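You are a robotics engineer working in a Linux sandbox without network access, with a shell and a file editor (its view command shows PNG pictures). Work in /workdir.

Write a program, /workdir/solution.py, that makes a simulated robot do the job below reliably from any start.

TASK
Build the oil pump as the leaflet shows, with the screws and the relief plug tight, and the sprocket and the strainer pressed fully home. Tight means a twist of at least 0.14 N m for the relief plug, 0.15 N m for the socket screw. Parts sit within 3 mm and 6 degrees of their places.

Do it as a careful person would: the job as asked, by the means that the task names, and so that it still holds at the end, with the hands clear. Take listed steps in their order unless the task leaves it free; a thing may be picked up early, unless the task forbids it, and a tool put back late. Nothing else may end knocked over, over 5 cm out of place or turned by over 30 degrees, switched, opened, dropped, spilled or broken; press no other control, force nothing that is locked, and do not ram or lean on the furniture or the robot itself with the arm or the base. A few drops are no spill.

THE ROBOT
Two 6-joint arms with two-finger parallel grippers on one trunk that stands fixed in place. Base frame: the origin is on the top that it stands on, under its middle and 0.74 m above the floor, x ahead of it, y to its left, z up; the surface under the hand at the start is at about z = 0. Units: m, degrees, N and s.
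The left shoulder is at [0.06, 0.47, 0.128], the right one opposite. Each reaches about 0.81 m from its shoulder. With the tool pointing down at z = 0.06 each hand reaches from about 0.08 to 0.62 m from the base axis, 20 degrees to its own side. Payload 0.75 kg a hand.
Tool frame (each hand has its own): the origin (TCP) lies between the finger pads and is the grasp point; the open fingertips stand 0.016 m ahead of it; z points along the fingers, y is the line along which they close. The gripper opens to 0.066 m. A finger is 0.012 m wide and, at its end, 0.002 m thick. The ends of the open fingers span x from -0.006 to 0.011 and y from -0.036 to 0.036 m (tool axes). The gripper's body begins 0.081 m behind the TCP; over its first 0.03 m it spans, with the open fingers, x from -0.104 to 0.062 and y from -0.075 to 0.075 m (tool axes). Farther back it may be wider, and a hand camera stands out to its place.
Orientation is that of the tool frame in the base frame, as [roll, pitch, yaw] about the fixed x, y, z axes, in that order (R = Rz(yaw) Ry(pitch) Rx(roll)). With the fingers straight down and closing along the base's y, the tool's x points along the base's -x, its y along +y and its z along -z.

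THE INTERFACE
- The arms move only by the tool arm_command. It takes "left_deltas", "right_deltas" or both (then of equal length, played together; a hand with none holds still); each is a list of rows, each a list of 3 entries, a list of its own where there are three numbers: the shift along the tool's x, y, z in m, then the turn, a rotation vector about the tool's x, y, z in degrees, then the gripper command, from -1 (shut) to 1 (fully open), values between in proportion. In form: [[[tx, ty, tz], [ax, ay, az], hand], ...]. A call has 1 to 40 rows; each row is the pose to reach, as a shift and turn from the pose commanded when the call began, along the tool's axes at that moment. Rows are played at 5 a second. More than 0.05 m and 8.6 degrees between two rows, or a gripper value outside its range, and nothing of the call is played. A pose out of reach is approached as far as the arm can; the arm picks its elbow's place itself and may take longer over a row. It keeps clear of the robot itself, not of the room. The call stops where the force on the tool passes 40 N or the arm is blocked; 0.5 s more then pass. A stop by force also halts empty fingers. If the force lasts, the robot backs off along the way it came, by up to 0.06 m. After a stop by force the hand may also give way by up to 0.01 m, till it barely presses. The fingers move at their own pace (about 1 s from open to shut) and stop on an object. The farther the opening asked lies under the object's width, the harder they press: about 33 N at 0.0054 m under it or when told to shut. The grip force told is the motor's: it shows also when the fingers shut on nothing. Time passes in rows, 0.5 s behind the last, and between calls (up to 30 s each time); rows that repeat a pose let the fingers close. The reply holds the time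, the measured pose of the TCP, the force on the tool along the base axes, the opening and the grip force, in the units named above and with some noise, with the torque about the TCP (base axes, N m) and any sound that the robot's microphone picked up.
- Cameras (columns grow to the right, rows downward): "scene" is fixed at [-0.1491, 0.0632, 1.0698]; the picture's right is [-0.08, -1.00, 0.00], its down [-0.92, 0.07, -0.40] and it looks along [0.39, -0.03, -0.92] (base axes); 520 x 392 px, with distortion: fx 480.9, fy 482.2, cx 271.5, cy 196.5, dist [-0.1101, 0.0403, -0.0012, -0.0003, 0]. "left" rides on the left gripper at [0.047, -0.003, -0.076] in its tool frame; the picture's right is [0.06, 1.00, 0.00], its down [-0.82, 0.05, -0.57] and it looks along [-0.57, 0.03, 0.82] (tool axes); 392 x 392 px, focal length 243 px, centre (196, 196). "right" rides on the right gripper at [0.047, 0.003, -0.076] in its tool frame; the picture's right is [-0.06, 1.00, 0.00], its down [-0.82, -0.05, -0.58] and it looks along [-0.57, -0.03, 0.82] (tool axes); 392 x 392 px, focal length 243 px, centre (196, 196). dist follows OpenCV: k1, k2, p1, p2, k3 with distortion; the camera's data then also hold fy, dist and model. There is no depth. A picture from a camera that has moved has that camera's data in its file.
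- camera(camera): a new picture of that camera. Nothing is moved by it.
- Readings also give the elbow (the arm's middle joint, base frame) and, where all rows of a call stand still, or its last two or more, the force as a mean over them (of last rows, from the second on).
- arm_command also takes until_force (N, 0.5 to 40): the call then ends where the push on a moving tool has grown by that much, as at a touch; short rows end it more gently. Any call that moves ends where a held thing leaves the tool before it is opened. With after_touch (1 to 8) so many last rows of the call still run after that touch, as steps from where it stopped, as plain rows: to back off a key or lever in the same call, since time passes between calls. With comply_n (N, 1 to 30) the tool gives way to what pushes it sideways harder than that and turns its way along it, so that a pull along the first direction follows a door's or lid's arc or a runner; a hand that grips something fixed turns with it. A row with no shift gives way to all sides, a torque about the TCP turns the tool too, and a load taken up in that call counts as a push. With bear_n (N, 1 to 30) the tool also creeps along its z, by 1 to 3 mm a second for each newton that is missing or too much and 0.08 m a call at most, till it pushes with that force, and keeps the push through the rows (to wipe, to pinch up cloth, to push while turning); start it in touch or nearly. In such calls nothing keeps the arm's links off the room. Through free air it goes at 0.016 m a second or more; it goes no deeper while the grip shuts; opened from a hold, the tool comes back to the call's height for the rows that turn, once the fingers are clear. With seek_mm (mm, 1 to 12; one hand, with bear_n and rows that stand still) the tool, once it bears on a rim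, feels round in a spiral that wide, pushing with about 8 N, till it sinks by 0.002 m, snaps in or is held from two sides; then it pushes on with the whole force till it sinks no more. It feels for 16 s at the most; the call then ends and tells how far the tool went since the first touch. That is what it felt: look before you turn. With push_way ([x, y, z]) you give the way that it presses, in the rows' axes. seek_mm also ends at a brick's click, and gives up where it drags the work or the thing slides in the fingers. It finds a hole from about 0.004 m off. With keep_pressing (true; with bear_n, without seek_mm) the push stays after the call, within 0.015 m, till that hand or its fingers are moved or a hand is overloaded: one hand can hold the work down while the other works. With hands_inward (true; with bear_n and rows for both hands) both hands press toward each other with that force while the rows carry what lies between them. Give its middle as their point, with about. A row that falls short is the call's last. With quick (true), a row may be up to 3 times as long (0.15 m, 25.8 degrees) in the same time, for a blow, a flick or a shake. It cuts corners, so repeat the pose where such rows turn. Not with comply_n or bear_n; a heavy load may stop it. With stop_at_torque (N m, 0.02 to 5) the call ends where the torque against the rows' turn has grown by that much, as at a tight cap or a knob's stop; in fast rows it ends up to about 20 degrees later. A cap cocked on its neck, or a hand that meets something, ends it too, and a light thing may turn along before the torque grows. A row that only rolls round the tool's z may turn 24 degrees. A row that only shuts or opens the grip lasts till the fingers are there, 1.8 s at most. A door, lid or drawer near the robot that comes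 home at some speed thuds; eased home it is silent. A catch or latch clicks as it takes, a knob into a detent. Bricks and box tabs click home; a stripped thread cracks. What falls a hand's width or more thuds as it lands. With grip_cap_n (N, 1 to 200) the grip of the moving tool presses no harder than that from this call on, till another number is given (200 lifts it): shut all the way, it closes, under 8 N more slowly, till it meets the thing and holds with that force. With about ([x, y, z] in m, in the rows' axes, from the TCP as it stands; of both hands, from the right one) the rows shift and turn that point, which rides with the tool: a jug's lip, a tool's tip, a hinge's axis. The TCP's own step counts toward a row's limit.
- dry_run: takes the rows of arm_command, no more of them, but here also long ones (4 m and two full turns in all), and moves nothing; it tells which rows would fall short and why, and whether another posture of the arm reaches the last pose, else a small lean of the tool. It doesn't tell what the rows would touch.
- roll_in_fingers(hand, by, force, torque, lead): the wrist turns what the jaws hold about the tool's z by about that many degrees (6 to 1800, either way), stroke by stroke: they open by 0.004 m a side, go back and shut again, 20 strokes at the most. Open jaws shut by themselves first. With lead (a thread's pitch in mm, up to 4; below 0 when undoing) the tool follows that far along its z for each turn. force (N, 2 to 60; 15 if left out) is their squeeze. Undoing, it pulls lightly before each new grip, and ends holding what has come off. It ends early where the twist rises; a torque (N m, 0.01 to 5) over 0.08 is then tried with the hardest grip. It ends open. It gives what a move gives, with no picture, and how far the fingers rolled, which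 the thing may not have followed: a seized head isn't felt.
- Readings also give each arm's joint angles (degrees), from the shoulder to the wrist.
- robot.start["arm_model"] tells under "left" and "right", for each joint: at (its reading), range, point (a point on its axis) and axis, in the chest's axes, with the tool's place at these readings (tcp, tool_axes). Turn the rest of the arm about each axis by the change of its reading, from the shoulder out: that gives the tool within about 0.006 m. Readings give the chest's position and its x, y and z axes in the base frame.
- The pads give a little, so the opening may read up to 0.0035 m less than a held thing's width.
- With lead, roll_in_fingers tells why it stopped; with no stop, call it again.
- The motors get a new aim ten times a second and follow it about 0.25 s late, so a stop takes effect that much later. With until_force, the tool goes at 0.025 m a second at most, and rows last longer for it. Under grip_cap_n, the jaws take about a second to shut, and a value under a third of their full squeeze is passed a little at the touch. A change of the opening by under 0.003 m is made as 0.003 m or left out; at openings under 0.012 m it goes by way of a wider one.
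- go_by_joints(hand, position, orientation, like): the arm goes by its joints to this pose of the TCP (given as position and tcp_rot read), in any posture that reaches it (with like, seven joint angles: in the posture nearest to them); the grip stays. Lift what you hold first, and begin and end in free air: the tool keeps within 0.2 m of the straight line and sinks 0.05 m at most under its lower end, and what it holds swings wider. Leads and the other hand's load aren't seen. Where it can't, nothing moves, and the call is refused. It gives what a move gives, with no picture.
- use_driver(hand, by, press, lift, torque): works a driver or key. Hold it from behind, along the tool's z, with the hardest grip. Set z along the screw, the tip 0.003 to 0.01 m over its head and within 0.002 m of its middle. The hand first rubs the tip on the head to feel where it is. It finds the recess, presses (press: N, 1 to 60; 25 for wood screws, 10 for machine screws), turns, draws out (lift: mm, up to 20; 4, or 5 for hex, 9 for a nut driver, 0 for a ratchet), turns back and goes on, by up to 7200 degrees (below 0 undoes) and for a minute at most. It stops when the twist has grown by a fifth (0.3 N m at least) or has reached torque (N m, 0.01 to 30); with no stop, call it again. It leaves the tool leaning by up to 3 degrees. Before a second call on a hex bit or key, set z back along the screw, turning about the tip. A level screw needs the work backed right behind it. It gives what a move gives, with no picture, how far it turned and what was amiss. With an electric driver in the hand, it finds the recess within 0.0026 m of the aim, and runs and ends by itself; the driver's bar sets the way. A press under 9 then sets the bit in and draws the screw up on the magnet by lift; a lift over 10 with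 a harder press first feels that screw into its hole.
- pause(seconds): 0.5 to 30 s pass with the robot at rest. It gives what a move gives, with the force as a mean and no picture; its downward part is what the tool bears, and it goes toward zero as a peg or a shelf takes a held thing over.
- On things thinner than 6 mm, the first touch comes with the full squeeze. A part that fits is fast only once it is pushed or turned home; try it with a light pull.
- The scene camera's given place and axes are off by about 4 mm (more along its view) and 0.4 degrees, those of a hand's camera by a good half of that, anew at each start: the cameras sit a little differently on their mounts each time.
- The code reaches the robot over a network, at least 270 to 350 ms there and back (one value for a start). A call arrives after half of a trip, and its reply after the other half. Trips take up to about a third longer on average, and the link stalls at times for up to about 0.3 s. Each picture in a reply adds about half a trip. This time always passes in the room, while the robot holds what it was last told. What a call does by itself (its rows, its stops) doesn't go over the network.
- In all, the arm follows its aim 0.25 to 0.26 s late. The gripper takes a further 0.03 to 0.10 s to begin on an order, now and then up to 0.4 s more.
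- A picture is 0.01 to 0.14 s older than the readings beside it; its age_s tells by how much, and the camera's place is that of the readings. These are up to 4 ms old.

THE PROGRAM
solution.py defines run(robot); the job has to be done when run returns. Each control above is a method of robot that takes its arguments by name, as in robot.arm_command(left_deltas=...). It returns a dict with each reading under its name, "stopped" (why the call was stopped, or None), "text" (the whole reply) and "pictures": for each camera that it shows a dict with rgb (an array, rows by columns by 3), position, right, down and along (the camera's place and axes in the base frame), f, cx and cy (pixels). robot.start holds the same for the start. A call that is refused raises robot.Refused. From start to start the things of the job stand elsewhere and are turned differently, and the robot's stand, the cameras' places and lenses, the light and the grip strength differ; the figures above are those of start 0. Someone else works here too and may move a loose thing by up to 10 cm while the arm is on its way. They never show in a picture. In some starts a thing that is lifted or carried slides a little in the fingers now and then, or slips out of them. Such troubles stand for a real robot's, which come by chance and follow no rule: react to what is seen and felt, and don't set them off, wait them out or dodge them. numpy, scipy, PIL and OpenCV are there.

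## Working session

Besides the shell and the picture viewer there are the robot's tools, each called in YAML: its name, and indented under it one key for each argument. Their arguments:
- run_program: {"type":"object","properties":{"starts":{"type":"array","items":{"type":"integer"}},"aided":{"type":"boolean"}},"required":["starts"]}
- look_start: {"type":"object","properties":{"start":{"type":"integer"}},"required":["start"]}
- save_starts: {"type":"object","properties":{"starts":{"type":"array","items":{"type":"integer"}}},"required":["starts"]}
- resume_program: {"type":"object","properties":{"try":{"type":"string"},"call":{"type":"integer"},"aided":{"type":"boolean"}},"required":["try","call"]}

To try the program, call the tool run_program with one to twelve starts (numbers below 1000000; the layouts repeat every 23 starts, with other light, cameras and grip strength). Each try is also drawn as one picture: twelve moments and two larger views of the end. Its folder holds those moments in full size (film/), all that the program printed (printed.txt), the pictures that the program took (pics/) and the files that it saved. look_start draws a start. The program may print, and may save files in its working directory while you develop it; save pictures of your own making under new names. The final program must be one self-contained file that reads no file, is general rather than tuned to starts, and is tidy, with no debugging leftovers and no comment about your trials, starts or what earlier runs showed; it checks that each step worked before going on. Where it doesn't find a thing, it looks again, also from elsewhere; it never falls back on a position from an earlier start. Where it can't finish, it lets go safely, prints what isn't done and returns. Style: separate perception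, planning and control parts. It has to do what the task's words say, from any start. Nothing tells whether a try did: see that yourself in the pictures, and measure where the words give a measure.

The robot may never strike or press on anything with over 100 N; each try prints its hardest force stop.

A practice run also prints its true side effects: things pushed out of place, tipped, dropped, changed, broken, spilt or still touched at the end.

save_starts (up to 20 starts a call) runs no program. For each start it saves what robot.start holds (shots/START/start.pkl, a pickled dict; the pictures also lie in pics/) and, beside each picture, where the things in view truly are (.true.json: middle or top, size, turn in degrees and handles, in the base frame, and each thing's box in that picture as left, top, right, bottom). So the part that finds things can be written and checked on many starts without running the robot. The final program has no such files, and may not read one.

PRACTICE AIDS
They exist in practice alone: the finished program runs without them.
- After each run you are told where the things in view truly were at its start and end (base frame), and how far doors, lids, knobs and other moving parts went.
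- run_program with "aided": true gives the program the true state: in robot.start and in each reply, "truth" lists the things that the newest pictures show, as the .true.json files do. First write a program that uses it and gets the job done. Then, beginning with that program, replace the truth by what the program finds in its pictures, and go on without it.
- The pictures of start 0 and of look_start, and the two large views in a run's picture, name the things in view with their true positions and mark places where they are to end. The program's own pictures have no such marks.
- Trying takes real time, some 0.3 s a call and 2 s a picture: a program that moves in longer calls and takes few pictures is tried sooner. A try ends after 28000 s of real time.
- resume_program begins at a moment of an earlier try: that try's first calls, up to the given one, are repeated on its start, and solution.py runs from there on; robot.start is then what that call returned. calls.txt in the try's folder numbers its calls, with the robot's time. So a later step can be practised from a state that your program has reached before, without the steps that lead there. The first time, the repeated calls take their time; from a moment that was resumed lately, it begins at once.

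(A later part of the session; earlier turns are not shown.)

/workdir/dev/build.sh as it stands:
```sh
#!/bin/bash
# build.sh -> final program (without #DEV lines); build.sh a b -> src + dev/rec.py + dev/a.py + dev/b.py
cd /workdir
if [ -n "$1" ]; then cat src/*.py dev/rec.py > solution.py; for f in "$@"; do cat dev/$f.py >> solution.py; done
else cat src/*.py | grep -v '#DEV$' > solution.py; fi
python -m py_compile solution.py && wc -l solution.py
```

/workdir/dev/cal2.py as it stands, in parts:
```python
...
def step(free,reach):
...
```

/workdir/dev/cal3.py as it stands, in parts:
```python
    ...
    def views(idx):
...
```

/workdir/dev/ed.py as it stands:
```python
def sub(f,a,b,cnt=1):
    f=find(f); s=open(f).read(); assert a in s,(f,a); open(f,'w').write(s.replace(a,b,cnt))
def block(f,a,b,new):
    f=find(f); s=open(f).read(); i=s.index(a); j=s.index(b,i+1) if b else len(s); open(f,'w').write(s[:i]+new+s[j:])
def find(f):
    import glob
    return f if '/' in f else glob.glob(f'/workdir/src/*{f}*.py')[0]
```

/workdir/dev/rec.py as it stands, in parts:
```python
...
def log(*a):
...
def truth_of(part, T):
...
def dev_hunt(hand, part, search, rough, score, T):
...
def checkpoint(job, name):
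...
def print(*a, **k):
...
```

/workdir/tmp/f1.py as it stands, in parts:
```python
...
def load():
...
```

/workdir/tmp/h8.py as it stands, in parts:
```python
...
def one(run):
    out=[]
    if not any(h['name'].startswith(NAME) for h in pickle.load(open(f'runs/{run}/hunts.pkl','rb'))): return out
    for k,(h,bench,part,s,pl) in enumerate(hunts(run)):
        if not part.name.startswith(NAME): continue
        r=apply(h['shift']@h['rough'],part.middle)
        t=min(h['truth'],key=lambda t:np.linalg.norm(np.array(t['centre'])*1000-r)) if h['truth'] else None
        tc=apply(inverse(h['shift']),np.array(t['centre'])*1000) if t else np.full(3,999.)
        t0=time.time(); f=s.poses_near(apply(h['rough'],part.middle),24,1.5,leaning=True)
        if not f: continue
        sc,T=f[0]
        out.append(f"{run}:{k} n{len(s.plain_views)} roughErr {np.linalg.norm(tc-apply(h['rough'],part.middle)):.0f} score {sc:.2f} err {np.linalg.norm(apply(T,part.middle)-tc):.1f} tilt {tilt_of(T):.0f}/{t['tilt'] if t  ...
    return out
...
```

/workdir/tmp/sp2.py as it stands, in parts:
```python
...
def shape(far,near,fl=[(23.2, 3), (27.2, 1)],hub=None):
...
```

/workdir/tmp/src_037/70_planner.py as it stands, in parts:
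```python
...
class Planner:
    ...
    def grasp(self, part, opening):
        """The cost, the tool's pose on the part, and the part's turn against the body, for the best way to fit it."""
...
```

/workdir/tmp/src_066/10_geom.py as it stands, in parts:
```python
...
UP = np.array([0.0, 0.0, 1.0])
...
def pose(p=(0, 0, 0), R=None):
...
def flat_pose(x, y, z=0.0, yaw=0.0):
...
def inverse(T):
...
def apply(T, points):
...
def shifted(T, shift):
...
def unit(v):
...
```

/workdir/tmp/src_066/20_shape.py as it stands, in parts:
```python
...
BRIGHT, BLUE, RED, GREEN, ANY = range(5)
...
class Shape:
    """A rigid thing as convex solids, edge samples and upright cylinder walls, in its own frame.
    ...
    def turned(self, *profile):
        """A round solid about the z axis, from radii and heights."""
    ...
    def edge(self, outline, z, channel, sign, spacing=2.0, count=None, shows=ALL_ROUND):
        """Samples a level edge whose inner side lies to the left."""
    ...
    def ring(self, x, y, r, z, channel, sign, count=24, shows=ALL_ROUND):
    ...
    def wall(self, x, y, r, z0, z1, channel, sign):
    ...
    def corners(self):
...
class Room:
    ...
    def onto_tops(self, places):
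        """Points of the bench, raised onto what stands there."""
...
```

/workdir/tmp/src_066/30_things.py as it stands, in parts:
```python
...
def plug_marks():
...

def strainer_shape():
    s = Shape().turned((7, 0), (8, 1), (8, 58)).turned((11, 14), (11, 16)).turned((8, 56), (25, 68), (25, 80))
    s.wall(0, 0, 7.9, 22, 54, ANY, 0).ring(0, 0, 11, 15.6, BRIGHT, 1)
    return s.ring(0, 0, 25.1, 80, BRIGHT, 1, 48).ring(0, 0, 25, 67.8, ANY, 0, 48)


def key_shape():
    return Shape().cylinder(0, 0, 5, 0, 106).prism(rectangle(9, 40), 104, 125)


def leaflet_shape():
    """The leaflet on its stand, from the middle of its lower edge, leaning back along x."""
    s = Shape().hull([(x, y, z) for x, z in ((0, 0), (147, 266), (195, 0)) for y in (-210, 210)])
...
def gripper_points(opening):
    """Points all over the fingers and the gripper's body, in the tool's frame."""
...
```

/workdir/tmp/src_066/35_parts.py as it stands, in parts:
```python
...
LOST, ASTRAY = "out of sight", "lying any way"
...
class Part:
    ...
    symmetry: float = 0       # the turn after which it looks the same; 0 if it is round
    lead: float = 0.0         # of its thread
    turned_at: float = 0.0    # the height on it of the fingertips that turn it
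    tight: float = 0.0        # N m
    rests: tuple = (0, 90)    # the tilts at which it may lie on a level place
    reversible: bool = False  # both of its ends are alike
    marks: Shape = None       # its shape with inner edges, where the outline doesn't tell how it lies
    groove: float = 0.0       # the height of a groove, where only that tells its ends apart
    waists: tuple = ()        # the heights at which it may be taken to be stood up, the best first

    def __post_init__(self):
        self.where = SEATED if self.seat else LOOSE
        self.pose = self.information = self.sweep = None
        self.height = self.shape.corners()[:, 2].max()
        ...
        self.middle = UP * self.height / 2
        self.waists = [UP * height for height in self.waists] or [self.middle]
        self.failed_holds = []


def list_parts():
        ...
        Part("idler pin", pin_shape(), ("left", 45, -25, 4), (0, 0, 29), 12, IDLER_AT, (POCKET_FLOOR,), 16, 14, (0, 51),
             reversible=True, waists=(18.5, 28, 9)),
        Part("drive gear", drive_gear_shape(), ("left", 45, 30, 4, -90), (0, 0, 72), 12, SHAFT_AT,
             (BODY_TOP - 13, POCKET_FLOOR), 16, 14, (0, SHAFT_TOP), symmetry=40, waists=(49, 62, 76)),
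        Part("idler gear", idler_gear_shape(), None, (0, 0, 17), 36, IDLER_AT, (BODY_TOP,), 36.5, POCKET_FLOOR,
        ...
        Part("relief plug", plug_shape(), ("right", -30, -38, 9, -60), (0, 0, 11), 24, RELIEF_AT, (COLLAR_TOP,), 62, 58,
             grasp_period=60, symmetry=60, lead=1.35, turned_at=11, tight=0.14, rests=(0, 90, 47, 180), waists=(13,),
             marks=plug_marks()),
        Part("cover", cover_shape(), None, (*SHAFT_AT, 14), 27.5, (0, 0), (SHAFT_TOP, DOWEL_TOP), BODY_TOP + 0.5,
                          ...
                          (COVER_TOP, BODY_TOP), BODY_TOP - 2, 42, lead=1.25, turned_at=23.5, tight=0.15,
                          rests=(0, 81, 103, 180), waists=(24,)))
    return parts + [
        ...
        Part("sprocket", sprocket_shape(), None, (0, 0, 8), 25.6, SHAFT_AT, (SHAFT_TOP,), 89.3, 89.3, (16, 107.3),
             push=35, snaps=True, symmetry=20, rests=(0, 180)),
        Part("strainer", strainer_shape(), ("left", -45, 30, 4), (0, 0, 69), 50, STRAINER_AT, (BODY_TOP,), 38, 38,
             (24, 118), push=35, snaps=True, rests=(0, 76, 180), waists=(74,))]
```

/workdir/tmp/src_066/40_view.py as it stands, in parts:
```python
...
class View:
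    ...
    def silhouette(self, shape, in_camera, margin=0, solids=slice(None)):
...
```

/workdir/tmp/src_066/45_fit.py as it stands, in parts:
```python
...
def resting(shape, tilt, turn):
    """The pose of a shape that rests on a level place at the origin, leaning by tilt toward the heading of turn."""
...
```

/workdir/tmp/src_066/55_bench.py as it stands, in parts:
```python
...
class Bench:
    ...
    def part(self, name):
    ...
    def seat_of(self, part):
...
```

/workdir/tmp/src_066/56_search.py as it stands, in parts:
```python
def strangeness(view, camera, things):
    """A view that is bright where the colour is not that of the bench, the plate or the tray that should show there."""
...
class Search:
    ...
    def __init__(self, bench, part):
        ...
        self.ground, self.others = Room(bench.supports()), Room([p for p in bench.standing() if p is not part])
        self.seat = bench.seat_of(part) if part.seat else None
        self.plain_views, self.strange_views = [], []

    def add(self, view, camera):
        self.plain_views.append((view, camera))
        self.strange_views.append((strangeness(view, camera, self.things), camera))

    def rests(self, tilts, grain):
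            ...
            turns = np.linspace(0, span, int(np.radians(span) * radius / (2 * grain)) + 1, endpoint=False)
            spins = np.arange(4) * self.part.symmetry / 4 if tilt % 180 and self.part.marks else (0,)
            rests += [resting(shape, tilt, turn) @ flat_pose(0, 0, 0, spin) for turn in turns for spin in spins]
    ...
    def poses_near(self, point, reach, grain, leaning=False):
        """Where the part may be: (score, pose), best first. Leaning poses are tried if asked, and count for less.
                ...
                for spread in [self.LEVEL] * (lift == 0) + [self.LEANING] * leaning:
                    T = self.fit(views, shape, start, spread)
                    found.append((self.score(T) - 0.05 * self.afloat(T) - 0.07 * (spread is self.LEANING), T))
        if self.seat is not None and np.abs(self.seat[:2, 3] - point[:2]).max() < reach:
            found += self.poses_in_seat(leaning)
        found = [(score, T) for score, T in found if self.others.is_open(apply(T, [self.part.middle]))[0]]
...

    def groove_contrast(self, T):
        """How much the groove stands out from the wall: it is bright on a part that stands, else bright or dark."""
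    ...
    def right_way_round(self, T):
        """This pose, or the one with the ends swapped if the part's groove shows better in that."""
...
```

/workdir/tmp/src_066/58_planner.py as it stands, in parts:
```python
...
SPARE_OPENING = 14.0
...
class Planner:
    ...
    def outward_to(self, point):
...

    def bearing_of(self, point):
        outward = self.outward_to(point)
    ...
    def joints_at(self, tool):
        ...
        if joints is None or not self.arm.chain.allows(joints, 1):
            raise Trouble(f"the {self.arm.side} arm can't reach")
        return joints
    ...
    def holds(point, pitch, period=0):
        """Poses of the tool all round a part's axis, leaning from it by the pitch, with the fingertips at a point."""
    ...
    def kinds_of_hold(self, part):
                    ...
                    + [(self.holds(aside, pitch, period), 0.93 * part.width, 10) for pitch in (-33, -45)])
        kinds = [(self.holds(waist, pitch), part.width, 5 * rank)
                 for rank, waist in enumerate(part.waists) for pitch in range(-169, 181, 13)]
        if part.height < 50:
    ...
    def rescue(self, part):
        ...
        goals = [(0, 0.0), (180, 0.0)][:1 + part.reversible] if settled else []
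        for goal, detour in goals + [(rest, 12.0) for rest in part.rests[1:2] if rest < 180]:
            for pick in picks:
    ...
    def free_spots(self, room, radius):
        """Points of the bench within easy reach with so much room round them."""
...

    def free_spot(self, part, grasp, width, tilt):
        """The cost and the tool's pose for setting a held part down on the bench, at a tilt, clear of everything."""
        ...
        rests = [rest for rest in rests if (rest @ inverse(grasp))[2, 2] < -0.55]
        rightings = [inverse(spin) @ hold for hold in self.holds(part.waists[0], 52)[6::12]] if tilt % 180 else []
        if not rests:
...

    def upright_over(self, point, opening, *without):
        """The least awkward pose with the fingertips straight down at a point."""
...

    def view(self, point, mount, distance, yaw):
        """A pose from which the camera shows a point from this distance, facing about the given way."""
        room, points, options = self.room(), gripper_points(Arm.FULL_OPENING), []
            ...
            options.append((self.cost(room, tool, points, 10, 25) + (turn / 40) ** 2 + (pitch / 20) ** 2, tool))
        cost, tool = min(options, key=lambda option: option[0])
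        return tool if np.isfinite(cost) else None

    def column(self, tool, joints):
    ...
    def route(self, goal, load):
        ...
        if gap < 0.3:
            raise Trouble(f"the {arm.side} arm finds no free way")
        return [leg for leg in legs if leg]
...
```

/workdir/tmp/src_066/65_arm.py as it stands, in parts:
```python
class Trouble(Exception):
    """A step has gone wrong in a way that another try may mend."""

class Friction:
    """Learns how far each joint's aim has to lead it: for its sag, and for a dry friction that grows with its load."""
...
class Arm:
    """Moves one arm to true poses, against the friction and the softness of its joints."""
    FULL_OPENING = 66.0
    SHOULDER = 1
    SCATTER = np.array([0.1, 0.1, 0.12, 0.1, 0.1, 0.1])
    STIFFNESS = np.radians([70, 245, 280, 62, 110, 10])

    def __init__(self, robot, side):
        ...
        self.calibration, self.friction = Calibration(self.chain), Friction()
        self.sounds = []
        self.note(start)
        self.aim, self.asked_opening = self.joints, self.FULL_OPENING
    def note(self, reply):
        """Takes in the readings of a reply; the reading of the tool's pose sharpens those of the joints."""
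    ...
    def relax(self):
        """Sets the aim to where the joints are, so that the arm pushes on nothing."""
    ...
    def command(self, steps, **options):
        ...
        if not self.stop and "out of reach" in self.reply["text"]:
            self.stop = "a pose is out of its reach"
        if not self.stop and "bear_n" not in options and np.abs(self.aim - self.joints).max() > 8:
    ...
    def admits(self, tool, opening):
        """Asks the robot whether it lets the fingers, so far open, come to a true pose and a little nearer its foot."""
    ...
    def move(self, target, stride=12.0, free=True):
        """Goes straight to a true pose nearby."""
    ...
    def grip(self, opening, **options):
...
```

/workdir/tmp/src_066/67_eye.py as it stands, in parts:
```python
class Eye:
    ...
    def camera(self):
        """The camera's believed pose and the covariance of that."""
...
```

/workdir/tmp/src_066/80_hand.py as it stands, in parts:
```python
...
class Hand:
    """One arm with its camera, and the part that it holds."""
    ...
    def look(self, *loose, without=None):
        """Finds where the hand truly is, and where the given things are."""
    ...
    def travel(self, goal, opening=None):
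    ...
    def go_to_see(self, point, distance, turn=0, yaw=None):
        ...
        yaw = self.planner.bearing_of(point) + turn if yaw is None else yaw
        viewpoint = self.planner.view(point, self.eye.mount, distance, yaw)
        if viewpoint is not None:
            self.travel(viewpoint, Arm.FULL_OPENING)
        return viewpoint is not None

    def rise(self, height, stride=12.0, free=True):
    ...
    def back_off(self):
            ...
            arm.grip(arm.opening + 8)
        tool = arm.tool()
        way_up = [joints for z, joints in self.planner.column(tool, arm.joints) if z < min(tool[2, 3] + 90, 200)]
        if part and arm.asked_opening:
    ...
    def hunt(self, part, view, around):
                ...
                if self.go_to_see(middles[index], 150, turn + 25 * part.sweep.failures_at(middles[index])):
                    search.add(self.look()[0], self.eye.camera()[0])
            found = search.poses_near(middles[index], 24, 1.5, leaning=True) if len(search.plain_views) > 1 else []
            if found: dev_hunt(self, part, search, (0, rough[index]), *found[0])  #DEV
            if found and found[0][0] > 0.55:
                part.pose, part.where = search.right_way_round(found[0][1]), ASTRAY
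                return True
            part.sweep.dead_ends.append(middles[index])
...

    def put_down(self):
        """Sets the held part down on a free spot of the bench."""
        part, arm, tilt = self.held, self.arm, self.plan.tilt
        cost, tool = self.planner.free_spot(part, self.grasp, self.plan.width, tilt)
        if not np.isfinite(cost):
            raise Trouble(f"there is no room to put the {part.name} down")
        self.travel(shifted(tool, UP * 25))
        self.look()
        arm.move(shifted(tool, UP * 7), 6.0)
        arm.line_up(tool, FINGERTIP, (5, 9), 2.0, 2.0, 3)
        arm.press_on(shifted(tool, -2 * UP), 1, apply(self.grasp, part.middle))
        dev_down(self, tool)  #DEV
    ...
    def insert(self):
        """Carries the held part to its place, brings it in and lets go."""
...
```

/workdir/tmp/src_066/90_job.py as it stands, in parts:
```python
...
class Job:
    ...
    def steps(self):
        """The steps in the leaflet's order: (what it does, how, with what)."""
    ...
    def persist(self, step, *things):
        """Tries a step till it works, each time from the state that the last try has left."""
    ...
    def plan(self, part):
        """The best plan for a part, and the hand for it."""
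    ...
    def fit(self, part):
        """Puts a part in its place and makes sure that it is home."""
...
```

```bash
cd /workdir && python - <<'E'
import sys; sys.path.insert(0,'dev')
from ed import *
block('30_','def strainer_shape','def key_shape','''def strainer_shape():
    s = Shape().turned((7, 0), (8, 1), (8, 58)).turned((11, 14), (11, 16)).turned((8, 54), (25, 67.7), (25, 80))
    s.wall(0, 0, 7.9, 22, 52, ANY, 0).ring(0, 0, 11, 15.6, BRIGHT, 1)
    return s.ring(0, 0, 25.1, 80, BRIGHT, 1, 48).ring(0, 0, 25, 67.8, ANY, 0, 48)


def strainer_marks():
    s = strainer_shape().wall(0, 0, 25, 69, 79, ANY, 0).ring(0, 0, 8, 53.8, ANY, 0)
    return s.ring(0, 0, 8, 5.3, ANY, 0).ring(0, 0, 8, 7.5, ANY, 0)


''')
sub('35_','rests=(0, 76, 180), waists=(74,))]','rests=(0, 76, 88, 180), waists=(74,), marks=strainer_marks())]')
sub('56_','''                    T = self.fit(views, shape, start, spread)
''','''                    T = self.fit(views, shape, start, spread)
                    if self.part.marks and leaning:
                        T = max(T, self.fit(self.plain_views, self.marks, T, spread), key=self.score)
''')
sub('56_',"if tilt % 180 and self.part.marks else (0,)","if tilt % 180 and self.part.marks and self.part.symmetry else (0,)")
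E
cat dev/lib.py | head -20; OMP_NUM_THREADS=1 timeout 570 python tmp/h8.py strainer 2>&1 | tail -60
```

```text
import sys, pickle, glob, time, json, os; sys.path.insert(0,'/workdir/dev')
from mont import *
log=lambda *a:0
for f in sorted(glob.glob('/workdir/src/*.py')): exec(compile(open(f).read(),f,'exec'))
np.set_printoptions(precision=2,suppress=True,linewidth=190)
from scipy.spatial.transform import Rotation as Rot
def told_tool(r,side): return pose(np.array(r[side+'_position'])*1000,Rot.from_euler('xyz',r[side+'_tcp_rot'],degrees=True).as_matrix())
def overlay(view,camera,things,blockers=(),scale=2,mask=True):
    im=cv2.resize(view.rgb.clip(0,255).astype(np.uint8),None,fx=scale,fy=scale,interpolation=cv2.INTER_CUBIC)
    if mask:
        cs,_=cv2.findContours(cv2.resize(view.free,None,fx=scale,fy=scale,interpolation=0),cv2.RETR_LIST,cv2.CHAIN_APPROX_SIMPLE); cv2.drawContours(im,cs,-1,(0,200,255),1)
    for t,e in zip(things,visible_edges(view,camera,things,blockers)):
        if not len(e): continue
        px,nr=view.place_edges(e,inverse(camera)@t.pose); off,c=view.find_edges(e,px,nr,2)
        for p,g in zip(px,(c>7)&(np.abs(off)<0.8)):
            cv2.circle(im,tuple(int(v) for v in ((p+0.5)*scale-0.5)*16),14,(0,255,0) if g else (255,0,255),-1,cv2.LINE_AA,4)
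    return im
042_start7:2 n3 roughErr 2 score 1.37 err 1.0 tilt 0/0 filled 0.60 marks 0.85 outline 0.87 afloat 0.0 11s
052_start56:5 n3 roughErr 7 score 0.99 err 1.0 tilt 91/91 filled 0.67 marks 0.61 outline 0.75 afloat 0.0 11s
052_start56:6 n3 roughErr 3 score 0.98 err 1.3 tilt 76/76 filled 0.40 marks 0.61 outline 0.70 afloat 0.2 12s
052_start56:7 n3 roughErr 1 score 1.25 err 1.2 tilt 0/0 filled 0.27 marks 0.78 outline 0.81 afloat 0.0 13s
052_start61:4 n3 roughErr 0 score 1.23 err 0.4 tilt 0/0 filled 0.54 marks 0.78 outline 0.75 afloat 0.0 12s
064_start122:6 n3 roughErr 2 score 1.13 err 1.4 tilt 76/76 filled 0.60 marks 0.69 outline 0.78 afloat 0.0 13s
064_start122:7 n3 roughErr 1 score 1.20 err 0.9 tilt 0/0 filled 0.32 marks 0.75 outline 0.78 afloat 0.0 12s
064_start124:4 n3 roughErr 332 score 0.60 err 344.4 tilt 88/180 filled 0.00 marks 0.37 outline 0.40 afloat 0.0 12s
064_start124:5 n3 roughErr 303 score 0.58 err 310.3 tilt 88/180 filled 0.00 marks 0.37 outline 0.30 afloat 0.0 12s
064_start124:6 n3 roughErr 216 score 0.54 err 228.9 tilt 88/180 filled -0.01 marks 0.34 outline 0.29 afloat 0.0 12s
064_start124:7 n3 roughErr 281 score 0.28 err 262.2 tilt 88/180 filled -0.00 marks 0.18 outline 0.17 afloat 0.0 12s
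064_start124:8 n3 roughErr 285 score 0.58 err 305.4 tilt 88/180 filled 0.00 marks 0.37 outline 0.31 afloat 0.0 11s
064_start124:9 n3 roughErr 214 score 0.59 err 231.6 tilt 76/180 filled -0.01 marks 0.37 outline 0.32 afloat 0.0 11s
064_start124:10 n3 roughErr 274 score 0.23 err 277.8 tilt 83/180 filled -0.01 marks 0.21 outline 0.19 afloat 0.8 13s
064_start124:11 n3 roughErr 338 score 0.35 err 349.5 tilt 88/180 filled -0.01 marks 0.22 outline 0.21 afloat 0.0 11s
064_start124:12 n3 roughErr 479 score 0.48 err 485.3 tilt 76/180 filled -0.01 marks 0.30 outline 0.28 afloat 0.0 11s
064_start124:13 n3 roughErr 431 score 0.51 err 419.4 tilt 76/180 filled -0.35 marks 0.32 outline 0.31 afloat 0.1 11s
064_start124:14 n3 roughErr 2 score 1.23 err 1.9 tilt 180/180 filled 0.60 marks 0.75 outline 0.90 afloat 0.0 14s
064_start124:15 n3 roughErr 2 score 1.21 err 1.9 tilt 180/180 filled 0.54 marks 0.73 outline 0.92 afloat 0.0 13s
064_start124:16 n3 roughErr 29 score 1.15 err 2.3 tilt 180/180 filled 0.64 marks 0.71 outline 0.80 afloat 0.0 14s
066_start145:7 n3 roughErr 15 score 0.50 err 22.3 tilt 76/26 filled -0.10 marks 0.32 outline 0.28 afloat 0.0 12s
066_start145:8 n3 roughErr 73 score 0.33 err 48.1 tilt 88/85 filled 0.11 marks 0.20 outline 0.22 afloat 0.0 14s
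066_start145:9 n3 roughErr 11 score 1.10 err 0.8 tilt 85/85 filled 0.42 marks 0.72 outline 0.81 afloat 0.0 13s
066_start145:10 n3 roughErr 41 score 0.52 err 15.9 tilt 78/85 filled 0.19 marks 0.37 outline 0.35 afloat 0.0 13s
066_start145:11 n3 roughErr 1 score 1.04 err 0.7 tilt 85/85 filled 0.40 marks 0.69 outline 0.75 afloat 0.0 12s
066_start145:12 n3 roughErr 30 score 0.51 err 7.0 tilt 80/85 filled -0.12 marks 0.37 outline 0.35 afloat 0.0 13s
066_start145:13 n3 roughErr 44 score 0.32 err 17.2 tilt 76/85 filled 0.08 marks 0.21 outline 0.18 afloat 0.1 13s
066_start145:14 n3 roughErr 45 score 0.41 err 62.4 tilt 76/85 filled 0.32 marks 0.14 outline 0.19 afloat 0.0 12s
066_start145:15 n3 roughErr 290 score 0.46 err 297.4 tilt 88/85 filled -0.01 marks 0.29 outline 0.29 afloat 0.0 11s
066_start145:16 n3 roughErr 385 score 0.53 err 384.4 tilt 88/85 filled -0.05 marks 0.34 outline 0.29 afloat 0.0 11s
066_start145:17 n3 roughErr 197 score 0.24 err 210.6 tilt 76/85 filled 0.01 marks 0.15 outline 0.17 afloat 0.0 12s
066_start145:18 n3 roughErr 416 score 0.57 err 414.2 tilt 88/85 filled 0.00 marks 0.36 outline 0.34 afloat 0.0 12s
066_start145:19 n3 roughErr 578 score 0.36 err 564.8 tilt 180/85 filled 0.04 marks 0.22 outline 0.24 afloat 0.0 13s
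066_start145:20 n3 roughErr 367 score 0.39 err 382.1 tilt 88/85 filled -0.14 marks 0.25 outline 0.20 afloat 0.0 13s
066_start145:21 n3 roughErr 406 score 0.35 err 389.0 tilt 86/85 filled -0.04 marks 0.26 outline 0.30 afloat 0.0 13s
```

```bash
cd /workdir && python - <<'E'
import pickle,collections
R=pickle.load(open('tmp/h_066.pkl','rb')); d=collections.defaultdict(list)
for r in R: d[r[2].rstrip(' 1234')].append(r[3])
for k,v in d.items(): print(k,len(v),[float(x) for x in sorted(v)[:8]])
E
grep -h HUNT runs/06[2-6]*/log.txt | python -c "
import sys,re,numpy as np
for l in sys.stdin:
    m=re.search(r'HUNT (.*) rough.*score (\S+) filled (\S+) at \[(.*?)\] tilt (\S+)(?: true-believed \[(.*?)\])?',l)
    e=np.linalg.norm([float(x) for x in m.group(6).split()]) if m.group(6) else 999
    if e>15 and float(m.group(2))>0.42: print(m.group(1),m.group(2),m.group(3),[round(float(x)) for x in m.group(4).split()],m.group(5),round(e))
" | head -60
```

```text
drive gear 13 [0.62, 0.75, 0.85, 0.88, 0.92, 0.93, 0.99, 1.11]
dowel 22 [0.97, 1.0, 1.02, 1.05, 1.12, 1.12, 1.15, 1.19]
relief plug 4 [1.11, 1.28, 1.4, 1.41]
screw 40 [0.4, 0.69, 0.7, 0.77, 0.77, 0.78, 0.78, 0.79]
shaft seal 7 [0.87, 0.97, 1.09, 1.1, 1.11, 1.12, 1.18]
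idler pin 5 [0.95, 0.98, 0.99, 1.08, 1.09]
idler gear 12 [0.84, 0.89, 0.91, 1.01, 1.05, 1.06, 1.07, 1.08]
strainer 9 [0.73, 0.87, 0.89, 1.17, 1.18, 1.28, 1.29, 1.3]
sprocket 6 [0.9, 1.0, 1.01, 1.02, 1.06, 1.12]
cover 6 [1.08, 1.15, 1.2, 1.25, 1.28, 1.37]
relief piston 17 [0.78, 0.87, 0.99, 1.04, 1.07, 1.07, 1.08, 1.1]
relief spring 17 [0.8, 0.88, 0.95, 0.96, 0.96, 0.97, 1.0, 1.02]
cover 0.53 -0.01 [392, 294, 25] 8.62 142
cover 0.49 0.0 [411, 243, 13] 0.03 197
cover 0.49 0.0 [414, 232, 13] 0.03 208
strainer 0.44 -0.06 [367, 269, 40] 0.04 230
drive gear 0.44 0.38 [56, 197, 17] 89.99 37
screw 3 0.6 0.54 [228, 6, 14] 81.0 58
cover 0.49 -0.01 [398, 280, 13] 0.02 177
strainer 0.43 0.34 [164, 425, 17] 75.99 63
```

```bash
cd /workdir && cat tmp/pl2.py && python - <<'E'
import sys; sys.path.insert(0,'dev')
from ed import *
sub('35_','''    waists: tuple = ()        # the heights at which it may be taken to be stood up, the best first
''','''    waists: tuple = ()        # the heights and widths at which it may be taken to be turned over, the best first
''')
sub('35_',"self.waists = [UP * height for height in self.waists] or [self.middle]","self.waists = self.waists or ((self.height / 2, self.width),)")
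sub('35_',"waists=(18.5, 28, 9))","waists=((18.5, 12), (28, 12), (9, 12)))")
sub('35_',"waists=(49, 62, 76))","waists=((49, 12), (62, 12), (76, 12)))")
sub('35_',"""rests=(0, 90, 47, 180), waists=(13,),
             marks=plug_marks())""","""rests=(0, 90, 47, 180),
             waists=((13, 24),), marks=plug_marks())""")
sub('35_',"waists=(24,)))","waists=((24, 13), (10, 8))))")
sub('35_',"symmetry=20, rests=(0, 180)),","symmetry=20, rests=(0, 72, 180), waists=((3, 52),)),")
sub('35_',"rests=(0, 76, 88, 180), waists=(74,), marks","rests=(0, 76, 88, 180), waists=((74, 50), (44, 16)), marks")
sub('58_','''        kinds = [(self.holds(waist, pitch), part.width, 5 * rank)
                 for rank, waist in enumerate(part.waists) for pitch in range(-169, 181, 13)]''','''        kinds = [(self.holds(UP * height, pitch), width, 5 * rank)
                 for rank, (height, width) in enumerate(part.waists) for pitch in range(-169, 181, 13)]''')
sub('58_','''        for goal, detour in goals + [(rest, 12.0) for rest in part.rests[1:2] if rest < 180]:''','''        for goal, detour in goals + [way for way in zip(part.rests[1:], (12.0, 30.0)) if 60 < way[0] < 180]:''')
sub('58_',"self.holds(part.waists[0], 52)[6::12]] if tilt % 180 else []","self.holds(UP * part.waists[0][0], 52)[6::12] if tilt % 180]")
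E
grep -n "waists" src/*.py | cut -c1-150
```

```text
exec(open('/workdir/dev/off.py').read())
from multiprocessing import Pool
CP={'idler pin':3,'drive gear':4,'idler gear':5,'dowel 1':6,'relief piston':8,'relief spring':9,'relief plug':10,'cover':12,'screw 1':13,'shaft seal':21,'sprocket':22,'strainer':23}
def one(a):
    name,tilt=a; out=[]
    for xy,turn in (((390,480),30),((170,210),120),((150,-60),200),((330,-250),300))[:int(os.environ.get('K',4))]:
        job=offline(f'runs/062_start101/cp_{CP[name]:02d}.pkl'); b=job.bench; part=b.part(name); part.sweep=None
        o=b.body.pose[:3,3]-(255,95,0); part.pose=shifted(resting(part.shape,tilt,turn),o+(*xy,0)); part.where=ASTRAY; seq=[]
        if not Room([t for t in b.obstacles() if t is not part]).is_open(apply(part.pose,part.shape.corners())).all(): out.append('-'); continue
        for _ in range(4):
            try: plan,hand=job.plan(part)
            except Trouble: seq.append('FAIL'); break
            if plan.turn is not None: seq.append('fit'); break
            g=inverse(plan.hold); c,tool=hand.planner.free_spot(part,g,plan.width,plan.tilt); T=tool@g
            tl=min(part.rests+(180,)*part.reversible,key=lambda r:abs(r-tilt_of(T))) if plan.tilt not in part.rests else plan.tilt
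            tl=0 if part.reversible and tl==180 else tl
            part.pose=shifted(resting(part.shape,tl,np.degrees(np.arctan2(T[1,2],T[0,2]))),apply(T,part.middle)*(1,1,0)); seq.append(str(plan.tilt))
        out.append('>'.join(seq))
    return f'{name} {tilt}: '+'  '.join(out)
jobs=[(p.name,t) for p in list_parts() if p.name in CP and (len(sys.argv)<2 or p.name in sys.argv[1:]) for t in p.rests if t]
with Pool(2) as p:
    for r in p.imap(one,jobs): print(r,flush=True)
src/35_parts.py:37:    waists: tuple = ()        # the heights and widths at which it may be taken to be turned over, the best first
src/35_parts.py:46:        self.waists = self.waists or ((self.height / 2, self.width),)
src/35_parts.py:53:             reversible=True, waists=((18.5, 12), (28, 12), (9, 12))),
src/35_parts.py:55:             (BODY_TOP - 13, POCKET_FLOOR), 16, 14, (0, SHAFT_TOP), symmetry=40, waists=((49, 12), (62, 12), (76, 12))),
src/35_parts.py:68:             waists=((13, 24),), marks=plug_marks()),
src/35_parts.py:74:                          rests=(0, 81, 103, 180), waists=((24, 13), (10, 8))))
src/35_parts.py:79:             push=35, snaps=True, symmetry=20, rests=(0, 72, 180), waists=((3, 52),)),
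src/35_parts.py:81:             (24, 118), push=35, snaps=True, rests=(0, 76, 88, 180), waists=((74, 50), (44, 16)), marks=strainer_marks())]
src/58_planner.py:122:                 for rank, (height, width) in enumerate(part.waists) for pitch in range(-169, 181, 13)]
src/58_planner.py:171:        rightings = [inverse(spin) @ hold for hold in self.holds(UP * part.waists[0][0], 52)[6::12] if tilt % 180]
```

```bash
cd /workdir && python - <<'E'
import sys; sys.path.insert(0,'dev')
from ed import *
block('58_','    def free_spot(self','    def upright_over','''    def free_spot(self, part, grasp, width, tilt, fall=2.0):
        """The cost and the tool's pose for setting a held part down on the bench, at a tilt, clear of everything.

        Where the fingers would meet the bench first, the part may be left to settle by the last few mm.
        """
        room, options, points = self.room(part), [(np.inf, None)], gripper_points(width + SPARE_OPENING)
        across = grasp[int(abs(grasp[1, 2]) < 0.7)]
        spin = flat_pose(0, 0, 0, 90 - np.degrees(np.arctan2(across[1], across[0])))
        rests = [resting(part.shape, lean, turn) @ spin for lean in {tilt, -tilt % 360} for turn in range(0, 360, 30)]
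        rests = [rest for rest in rests if (rest @ inverse(grasp))[2, 2] < -0.55]
        rightings = [inverse(spin) @ hold for hold in self.holds(UP * part.waists[0][0], 52)[6::12] if tilt % 180]
        if not rests:
            return options[0]
        falls = [np.clip(1.5 - apply(rest @ inverse(grasp), points)[:, 2].min(), 2, 7) for rest in rests]
        for spot_at in self.free_spots(room, 35 + np.abs(apply(rests[0], part.shape.corners())[:, :2]).max()):
            away = np.linalg.norm(spot_at - self.bench.body.pose[:3, 3]) / 150
            for rest, fall in zip(rests, falls):
                raised = shifted(rest, spot_at + fall * UP)
                cost = away + 2 * (fall - 2) + self.cost(room, raised @ inverse(grasp), points, margin=0.6)
                if rightings and np.isfinite(cost):
                    cost += min(self.cost(room, raised @ hold, points, margin=0.6) for hold in rightings)
                options.append((cost, shifted(rest, spot_at) @ inverse(grasp)))
        return min(options, key=lambda option: option[0])

''')
sub('58_','tilt, fall=2.0):','tilt):')
sub('/workdir/tmp/pl2.py',"tl=0 if part.reversible and tl==180 else tl","tl=0 if (part.reversible and tl==180) or tl==72 else tl")
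E
time K=2 OMP_NUM_THREADS=1 timeout 570 python tmp/pl2.py "shaft seal" "sprocket" "strainer"
```

```text
shaft seal 90: 0>fit  90>0>fit
sprocket 72: 0>fit  72>fit
sprocket 180: FAIL  -
strainer 76: 0>fit  -
strainer 88: 0>fit  76>0>fit
strainer 180: 76>0>fit  -
real	0m20.877s
user	0m38.361s
sys	0m0.076s
```

```bash
cd /workdir && python - <<'E'
import sys; sys.path.insert(0,'dev')
from ed import *
sub('58_',"[2, 2] < -0.55]\n        rightings","[2, 2] < -0.52]\n        rightings")
E
time K=4 OMP_NUM_THREADS=1 timeout 570 python tmp/pl2.py
```

```text
idler pin 90: -  90>0>fit  90>0>fit  0>fit
drive gear 90: -  -  90>0>fit  -
idler gear 90: -  -  90>0>fit  0>fit
dowel 1 90: -  90>0>fit  90>0>fit  0>fit
relief piston 90: -  90>0>fit  90>0>fit  0>fit
relief piston 180: -  90>0>fit  90>0>fit  90>0>fit
relief spring 90: -  90>0>fit  90>0>fit  0>fit
relief plug 90: -  90>0>fit  90>0>fit  0>fit
relief plug 47: -  0>fit  0>fit  0>fit
relief plug 180: -  90>0>fit  90>0>fit  90>0>fit
screw 1 81: 0>fit  81>0>fit  81>0>fit  0>fit
screw 1 103: 81>0>fit  81>0>fit  81>0>fit  81>0>fit
screw 1 180: FAIL  FAIL  FAIL  FAIL
shaft seal 90: 0>fit  90>0>fit  90>0>fit  0>fit
sprocket 72: 0>fit  72>fit  0>fit  0>fit
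sprocket 180: FAIL  -  FAIL  FAIL
strainer 76: 0>fit  -  0>fit  -
strainer 88: 0>fit  76>0>fit  76>0>fit  -
strainer 180: 76>0>fit  -  76>0>fit  76>0>fit
real	5m21.070s
user	10m36.303s
sys	0m0.334s
```

```bash
cd /workdir && python - <<'E'
import sys; sys.path.insert(0,'dev')
from ed import *
sub('58_',"[2, 2] < -0.52]\n        rightings","[2, 2] < -0.55]\n        rightings")
sub('35_',"symmetry=20, rests=(0, 72, 180), waists=((3, 52),)),","symmetry=20, rests=(0, 180)),")
sub('58_',"cost += min(self.cost(room, raised @ hold, points, margin=0.6) for hold in rightings)","cost += min(40, *(self.cost(room, raised @ hold, points, margin=0.6) for hold in rightings))")
sub('56_','''        self.seat = bench.seat_of(part) if part.seat else None
''','''        self.seat, self.leaflet = bench.seat_of(part) if part.seat else None, bench.leaflet
''')
sub('56_','''        self.plain_views.append((view, camera))
        self.strange_views.append((strangeness(view, camera, self.things), camera))
''','''        """Takes in a view, without the leaflet, whose drawings would pass for any edge."""
        view = copy.copy(view)
        view.free = view.free * (1 - view.silhouette(self.leaflet.shape, inverse(camera) @ self.leaflet.pose, 4))
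        self.plain_views.append((view, camera))
        self.strange_views.append((strangeness(view, camera, self.things), camera))
''')
sub('56_','''    def groove_contrast(self''','''    def sure_pose_near(self, point):
        """The part's pose, at the point or at the likeliest place round it; None if the views leave doubt."""
        least = 0.72 if self.part.marks else 0.55
        found = self.poses_near(point, 24, 1.5, leaning=True)
        if not found or found[0][0] < least:
            for _, rough in self.poses_near(point, 70, 2.2)[:1]:
                found = self.poses_near(apply(rough, self.part.middle), 24, 1.5, leaning=True)
        self.found = found  #DEV
        return self.right_way_round(found[0][1]) if found and found[0][0] >= least else None

    def groove_contrast(self''')
sub('80_','''            found = search.poses_near(middles[index], 24, 1.5, leaning=True) if len(search.plain_views) > 1 else []
            if found: dev_hunt(self, part, search, (0, rough[index]), *found[0])  #DEV
            if found and found[0][0] > 0.55:
                part.pose, part.where = search.right_way_round(found[0][1]), ASTRAY
''','''            found = search.sure_pose_near(middles[index]) if len(search.plain_views) > 1 else None
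            if getattr(search, "found", 0): dev_hunt(self, part, search, (0, rough[index]), *search.found[0])  #DEV
            if found is not None:
                part.pose, part.where = found, ASTRAY
''')
sub('/workdir/tmp/h8.py',"f=s.poses_near(apply(h['rough'],part.middle),24,1.5,leaning=True)","s.sure_pose_near(apply(h['rough'],part.middle)); f=s.found")
E
K=2 OMP_NUM_THREADS=1 python tmp/pl2.py "screw 1"; OMP_NUM_THREADS=1 timeout 500 python tmp/h8.py strainer 2>&1 | cut -c1-90 | tail -28
```

```text
screw 1 81: 0>fit  81>0>fit
screw 1 103: 81>0>fit  81>0>fit
screw 1 180: 103>81>0>fit  103>81>0>fit
Still running in the background as job /tmp/bash_jobs.1000/1efd27da4180 (pid 5245).
```

```bash
cd /workdir && sleep 60; cat /tmp/bash_jobs.1000/1efd27da4180/stdout | tail -28
```

```text
screw 1 81: 0>fit  81>0>fit
screw 1 103: 81>0>fit  81>0>fit
screw 1 180: 103>81>0>fit  103>81>0>fit
```

```bash
cd /workdir && python - <<'E'
import sys; sys.path.insert(0,'dev')
from ed import *
block('56_','    def sure_pose_near','        self.found = found','''    def sure_pose_near(self, point):
        """The part's pose near a point, or that of a long part round about it; None if the views leave doubt."""
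        least, found = 0.72 if self.part.marks else 0.55, self.poses_near(point, 24, 1.5, leaning=True)
        if self.part.height > 50 and not (found and found[0][0] >= least):
            for score, rough in self.poses_near(point, 70, 3.3)[:1]:
                found = self.poses_near(apply(rough, self.part.middle), 24, 1.5, leaning=True) if score > 0.3 else found
''')
sub('65_','''class Friction:''','''class NoWay(Trouble):
    """An arm has no way to a pose, and has not moved."""


class Friction:''')
sub('58_','''            raise Trouble(f"the {self.arm.side} arm can't reach")''','''            raise NoWay(f"the {self.arm.side} arm can't reach")''')
sub('58_','''raise Trouble(f"the {arm.side} arm finds no free way")''','''raise NoWay(f"the {arm.side} arm finds no free way")''')
sub('58_','''        cost, tool = min(options, key=lambda option: option[0])
        return tool if np.isfinite(cost) else None
''','''        options.sort(key=lambda option: option[0])
        return (tool for cost, tool in options[:8] if np.isfinite(cost) and self.arm.admits(tool, Arm.FULL_OPENING))
''')
sub('58_','''    def view(self, point, mount, distance, yaw):
        """A pose from which the camera shows a point from this distance, facing about the given way."""''','''    def views(self, point, mount, distance, yaw):
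        """Poses from which the camera shows a point from this distance, facing about the given way; the best first."""''')
sub('80_','''        viewpoint = self.planner.view(point, self.eye.mount, distance, yaw)
        if viewpoint is not None:
            self.travel(viewpoint, Arm.FULL_OPENING)
        return viewpoint is not None
''','''        for viewpoint in itertools.islice(self.planner.views(point, self.eye.mount, distance, yaw), 2):
            with contextlib.suppress(NoWay):
                self.travel(viewpoint, Arm.FULL_OPENING)
                return True
        return False
''')
sub('58_','''    def bearing_of(self, point):''','''    def away_from_trunk(self, point):
        """The level way from the mast or from the arm's foot, whichever is nearer."""
        return unit(min(point * (1, 1, 0), self.outward_to(point), key=np.linalg.norm))

    def bearing_of(self, point):''')
sub('80_','''        tool = arm.tool()
        way_up =''','''        if arm.stop == Arm.OUT_OF_REACH and arm.tool()[2, 3] > 70:
            arm.move(shifted(arm.tool(), 25 * self.planner.away_from_trunk(arm.tool()[:3, 3])), free=False)
        tool = arm.tool()
        way_up =''')
sub('65_','''            self.stop = "a pose is out of its reach"''','''            self.stop = self.OUT_OF_REACH''')
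sub('65_','''    SHOULDER = 1
''','''    SHOULDER = 1
    OUT_OF_REACH = "a pose is out of its reach"
''')
sub('65_','''        self.sounds = []
''','''        self.sounds, self.stop = [], None
''')
block('80_','    def put_down(self):','        self.look()\n        arm.move(shifted(tool, UP * 7)','''    def put_down(self):
        """Sets the held part down on a free spot of the bench or, with no way to one, on what is under it."""
        part, arm, tilt = self.held, self.arm, self.plan.tilt
        tool = self.planner.free_spot(part, self.grasp, self.plan.width, tilt)[1]
        try:
            if tool is None:
                raise NoWay
            self.travel(shifted(tool, UP * 25))
        except NoWay:
            tool = self.planner.lowered(arm.tool(), apply(self.grasp, part.shape.corners()))
''')
sub('58_','''    def upright_over(self''','''    def lowered(self, tool, load):
        """The pose straight under this one in which a load, given in the tool's frame, comes to rest."""
        points = apply(tool, load)
        return shifted(tool, -UP * (points - self.room().onto_tops(points * (1, 1, 0)))[:, 2].min())

    def upright_over(self''')
E
grep -n "planner.view\|\.view(" src/*.py dev/*.py | head; cat > dev/e11.py <<'E'
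def experiment(robot):
    """Each kind of part is let go once, as it is lifted or carried; nothing is tightened."""
    key = int(abs(robot.start['pictures']['scene']['position'][1]) * 1e5); rng = np.random.default_rng(key + SEED)
    plain, close_on, todo = Arm.command, Hand.close_on, set()
    def dropping(hand, part, plan):
        if part.name in todo and plan.turn is not None:
            todo.discard(part.name); early = rng.random() < 0.4; seen = [0]
            def command(arm, steps, **options):
                if hand.held is not part: return plain(arm, steps, **options)
                seen[0] += 1
                if seen[0] < (2 if early else 3): return plain(arm, steps, **options)
                Arm.command = plain
                far = np.r_[0, np.cumsum([np.linalg.norm(b[0] - a[0]) for a, b in zip(steps, steps[1:])])]
                f = rng.uniform(0.05, 0.95) ** (1 if early else 1.5); k = max(1, int(np.searchsorted(far, f * far[-1])) - 1)
                rows = [[(s / 1000).tolist(), t.tolist(), -1 if i < k else min(1, 2 * (arm.opening + 6) / 66 - 1)] for i, (s, t) in enumerate(steps[:k + 3])]
                arm.note(robot.arm_command(**{arm.side + '_deltas': rows})); arm.relax(); robot.pause(seconds=1.0); arm.grip(0)
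                robot.camera(camera='scene'); T = arm.tool() @ hand.grasp
                log('DROP', part.name, 'early' if early else round(f, 2), 'hand', apply(DEV['shift'] @ T, part.middle).round(), truth_of(part, T))
                arm.stop = 'forced drop'; return False
            Arm.command = command
        return close_on(hand, part, plan)
    Hand.close_on = dropping
    Job.TRIES = 4; job = Job(robot); failed = []
    for k, (name, *step) in enumerate(job.steps()):
        if name.startswith('tighten') or name[-1] in '234': continue
        if name.startswith('fit'):
            if 'drive gear' in failed and step[1].name in ('shaft seal', 'sprocket') or 'cover' in failed and step[1].lead: continue
            if rng.random() < CHANCE.get(step[1].name, CHANCE['']): todo.add(step[1].name)
        ok = job.persist(*step); log('RESULT', name, ok); job.done = k + 1; checkpoint(job, name)
        if not ok:
            failed.append(step[1].name); job.persist(job.clear_hands)
            if len(failed) > 1: break
    print('failed', failed); log('END')
E
cat > dev/p.py <<'E'
SEED=2; CHANCE={'':0.6,'strainer':1,'shaft seal':0.8,'cover':0.3,'dowel 1':0.4}
E
dev/build.sh p e11
```

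```text
src/80_hand.py:42:        for viewpoint in itertools.islice(self.planner.views(point, self.eye.mount, distance, yaw), 2):
2811 solution.py
```

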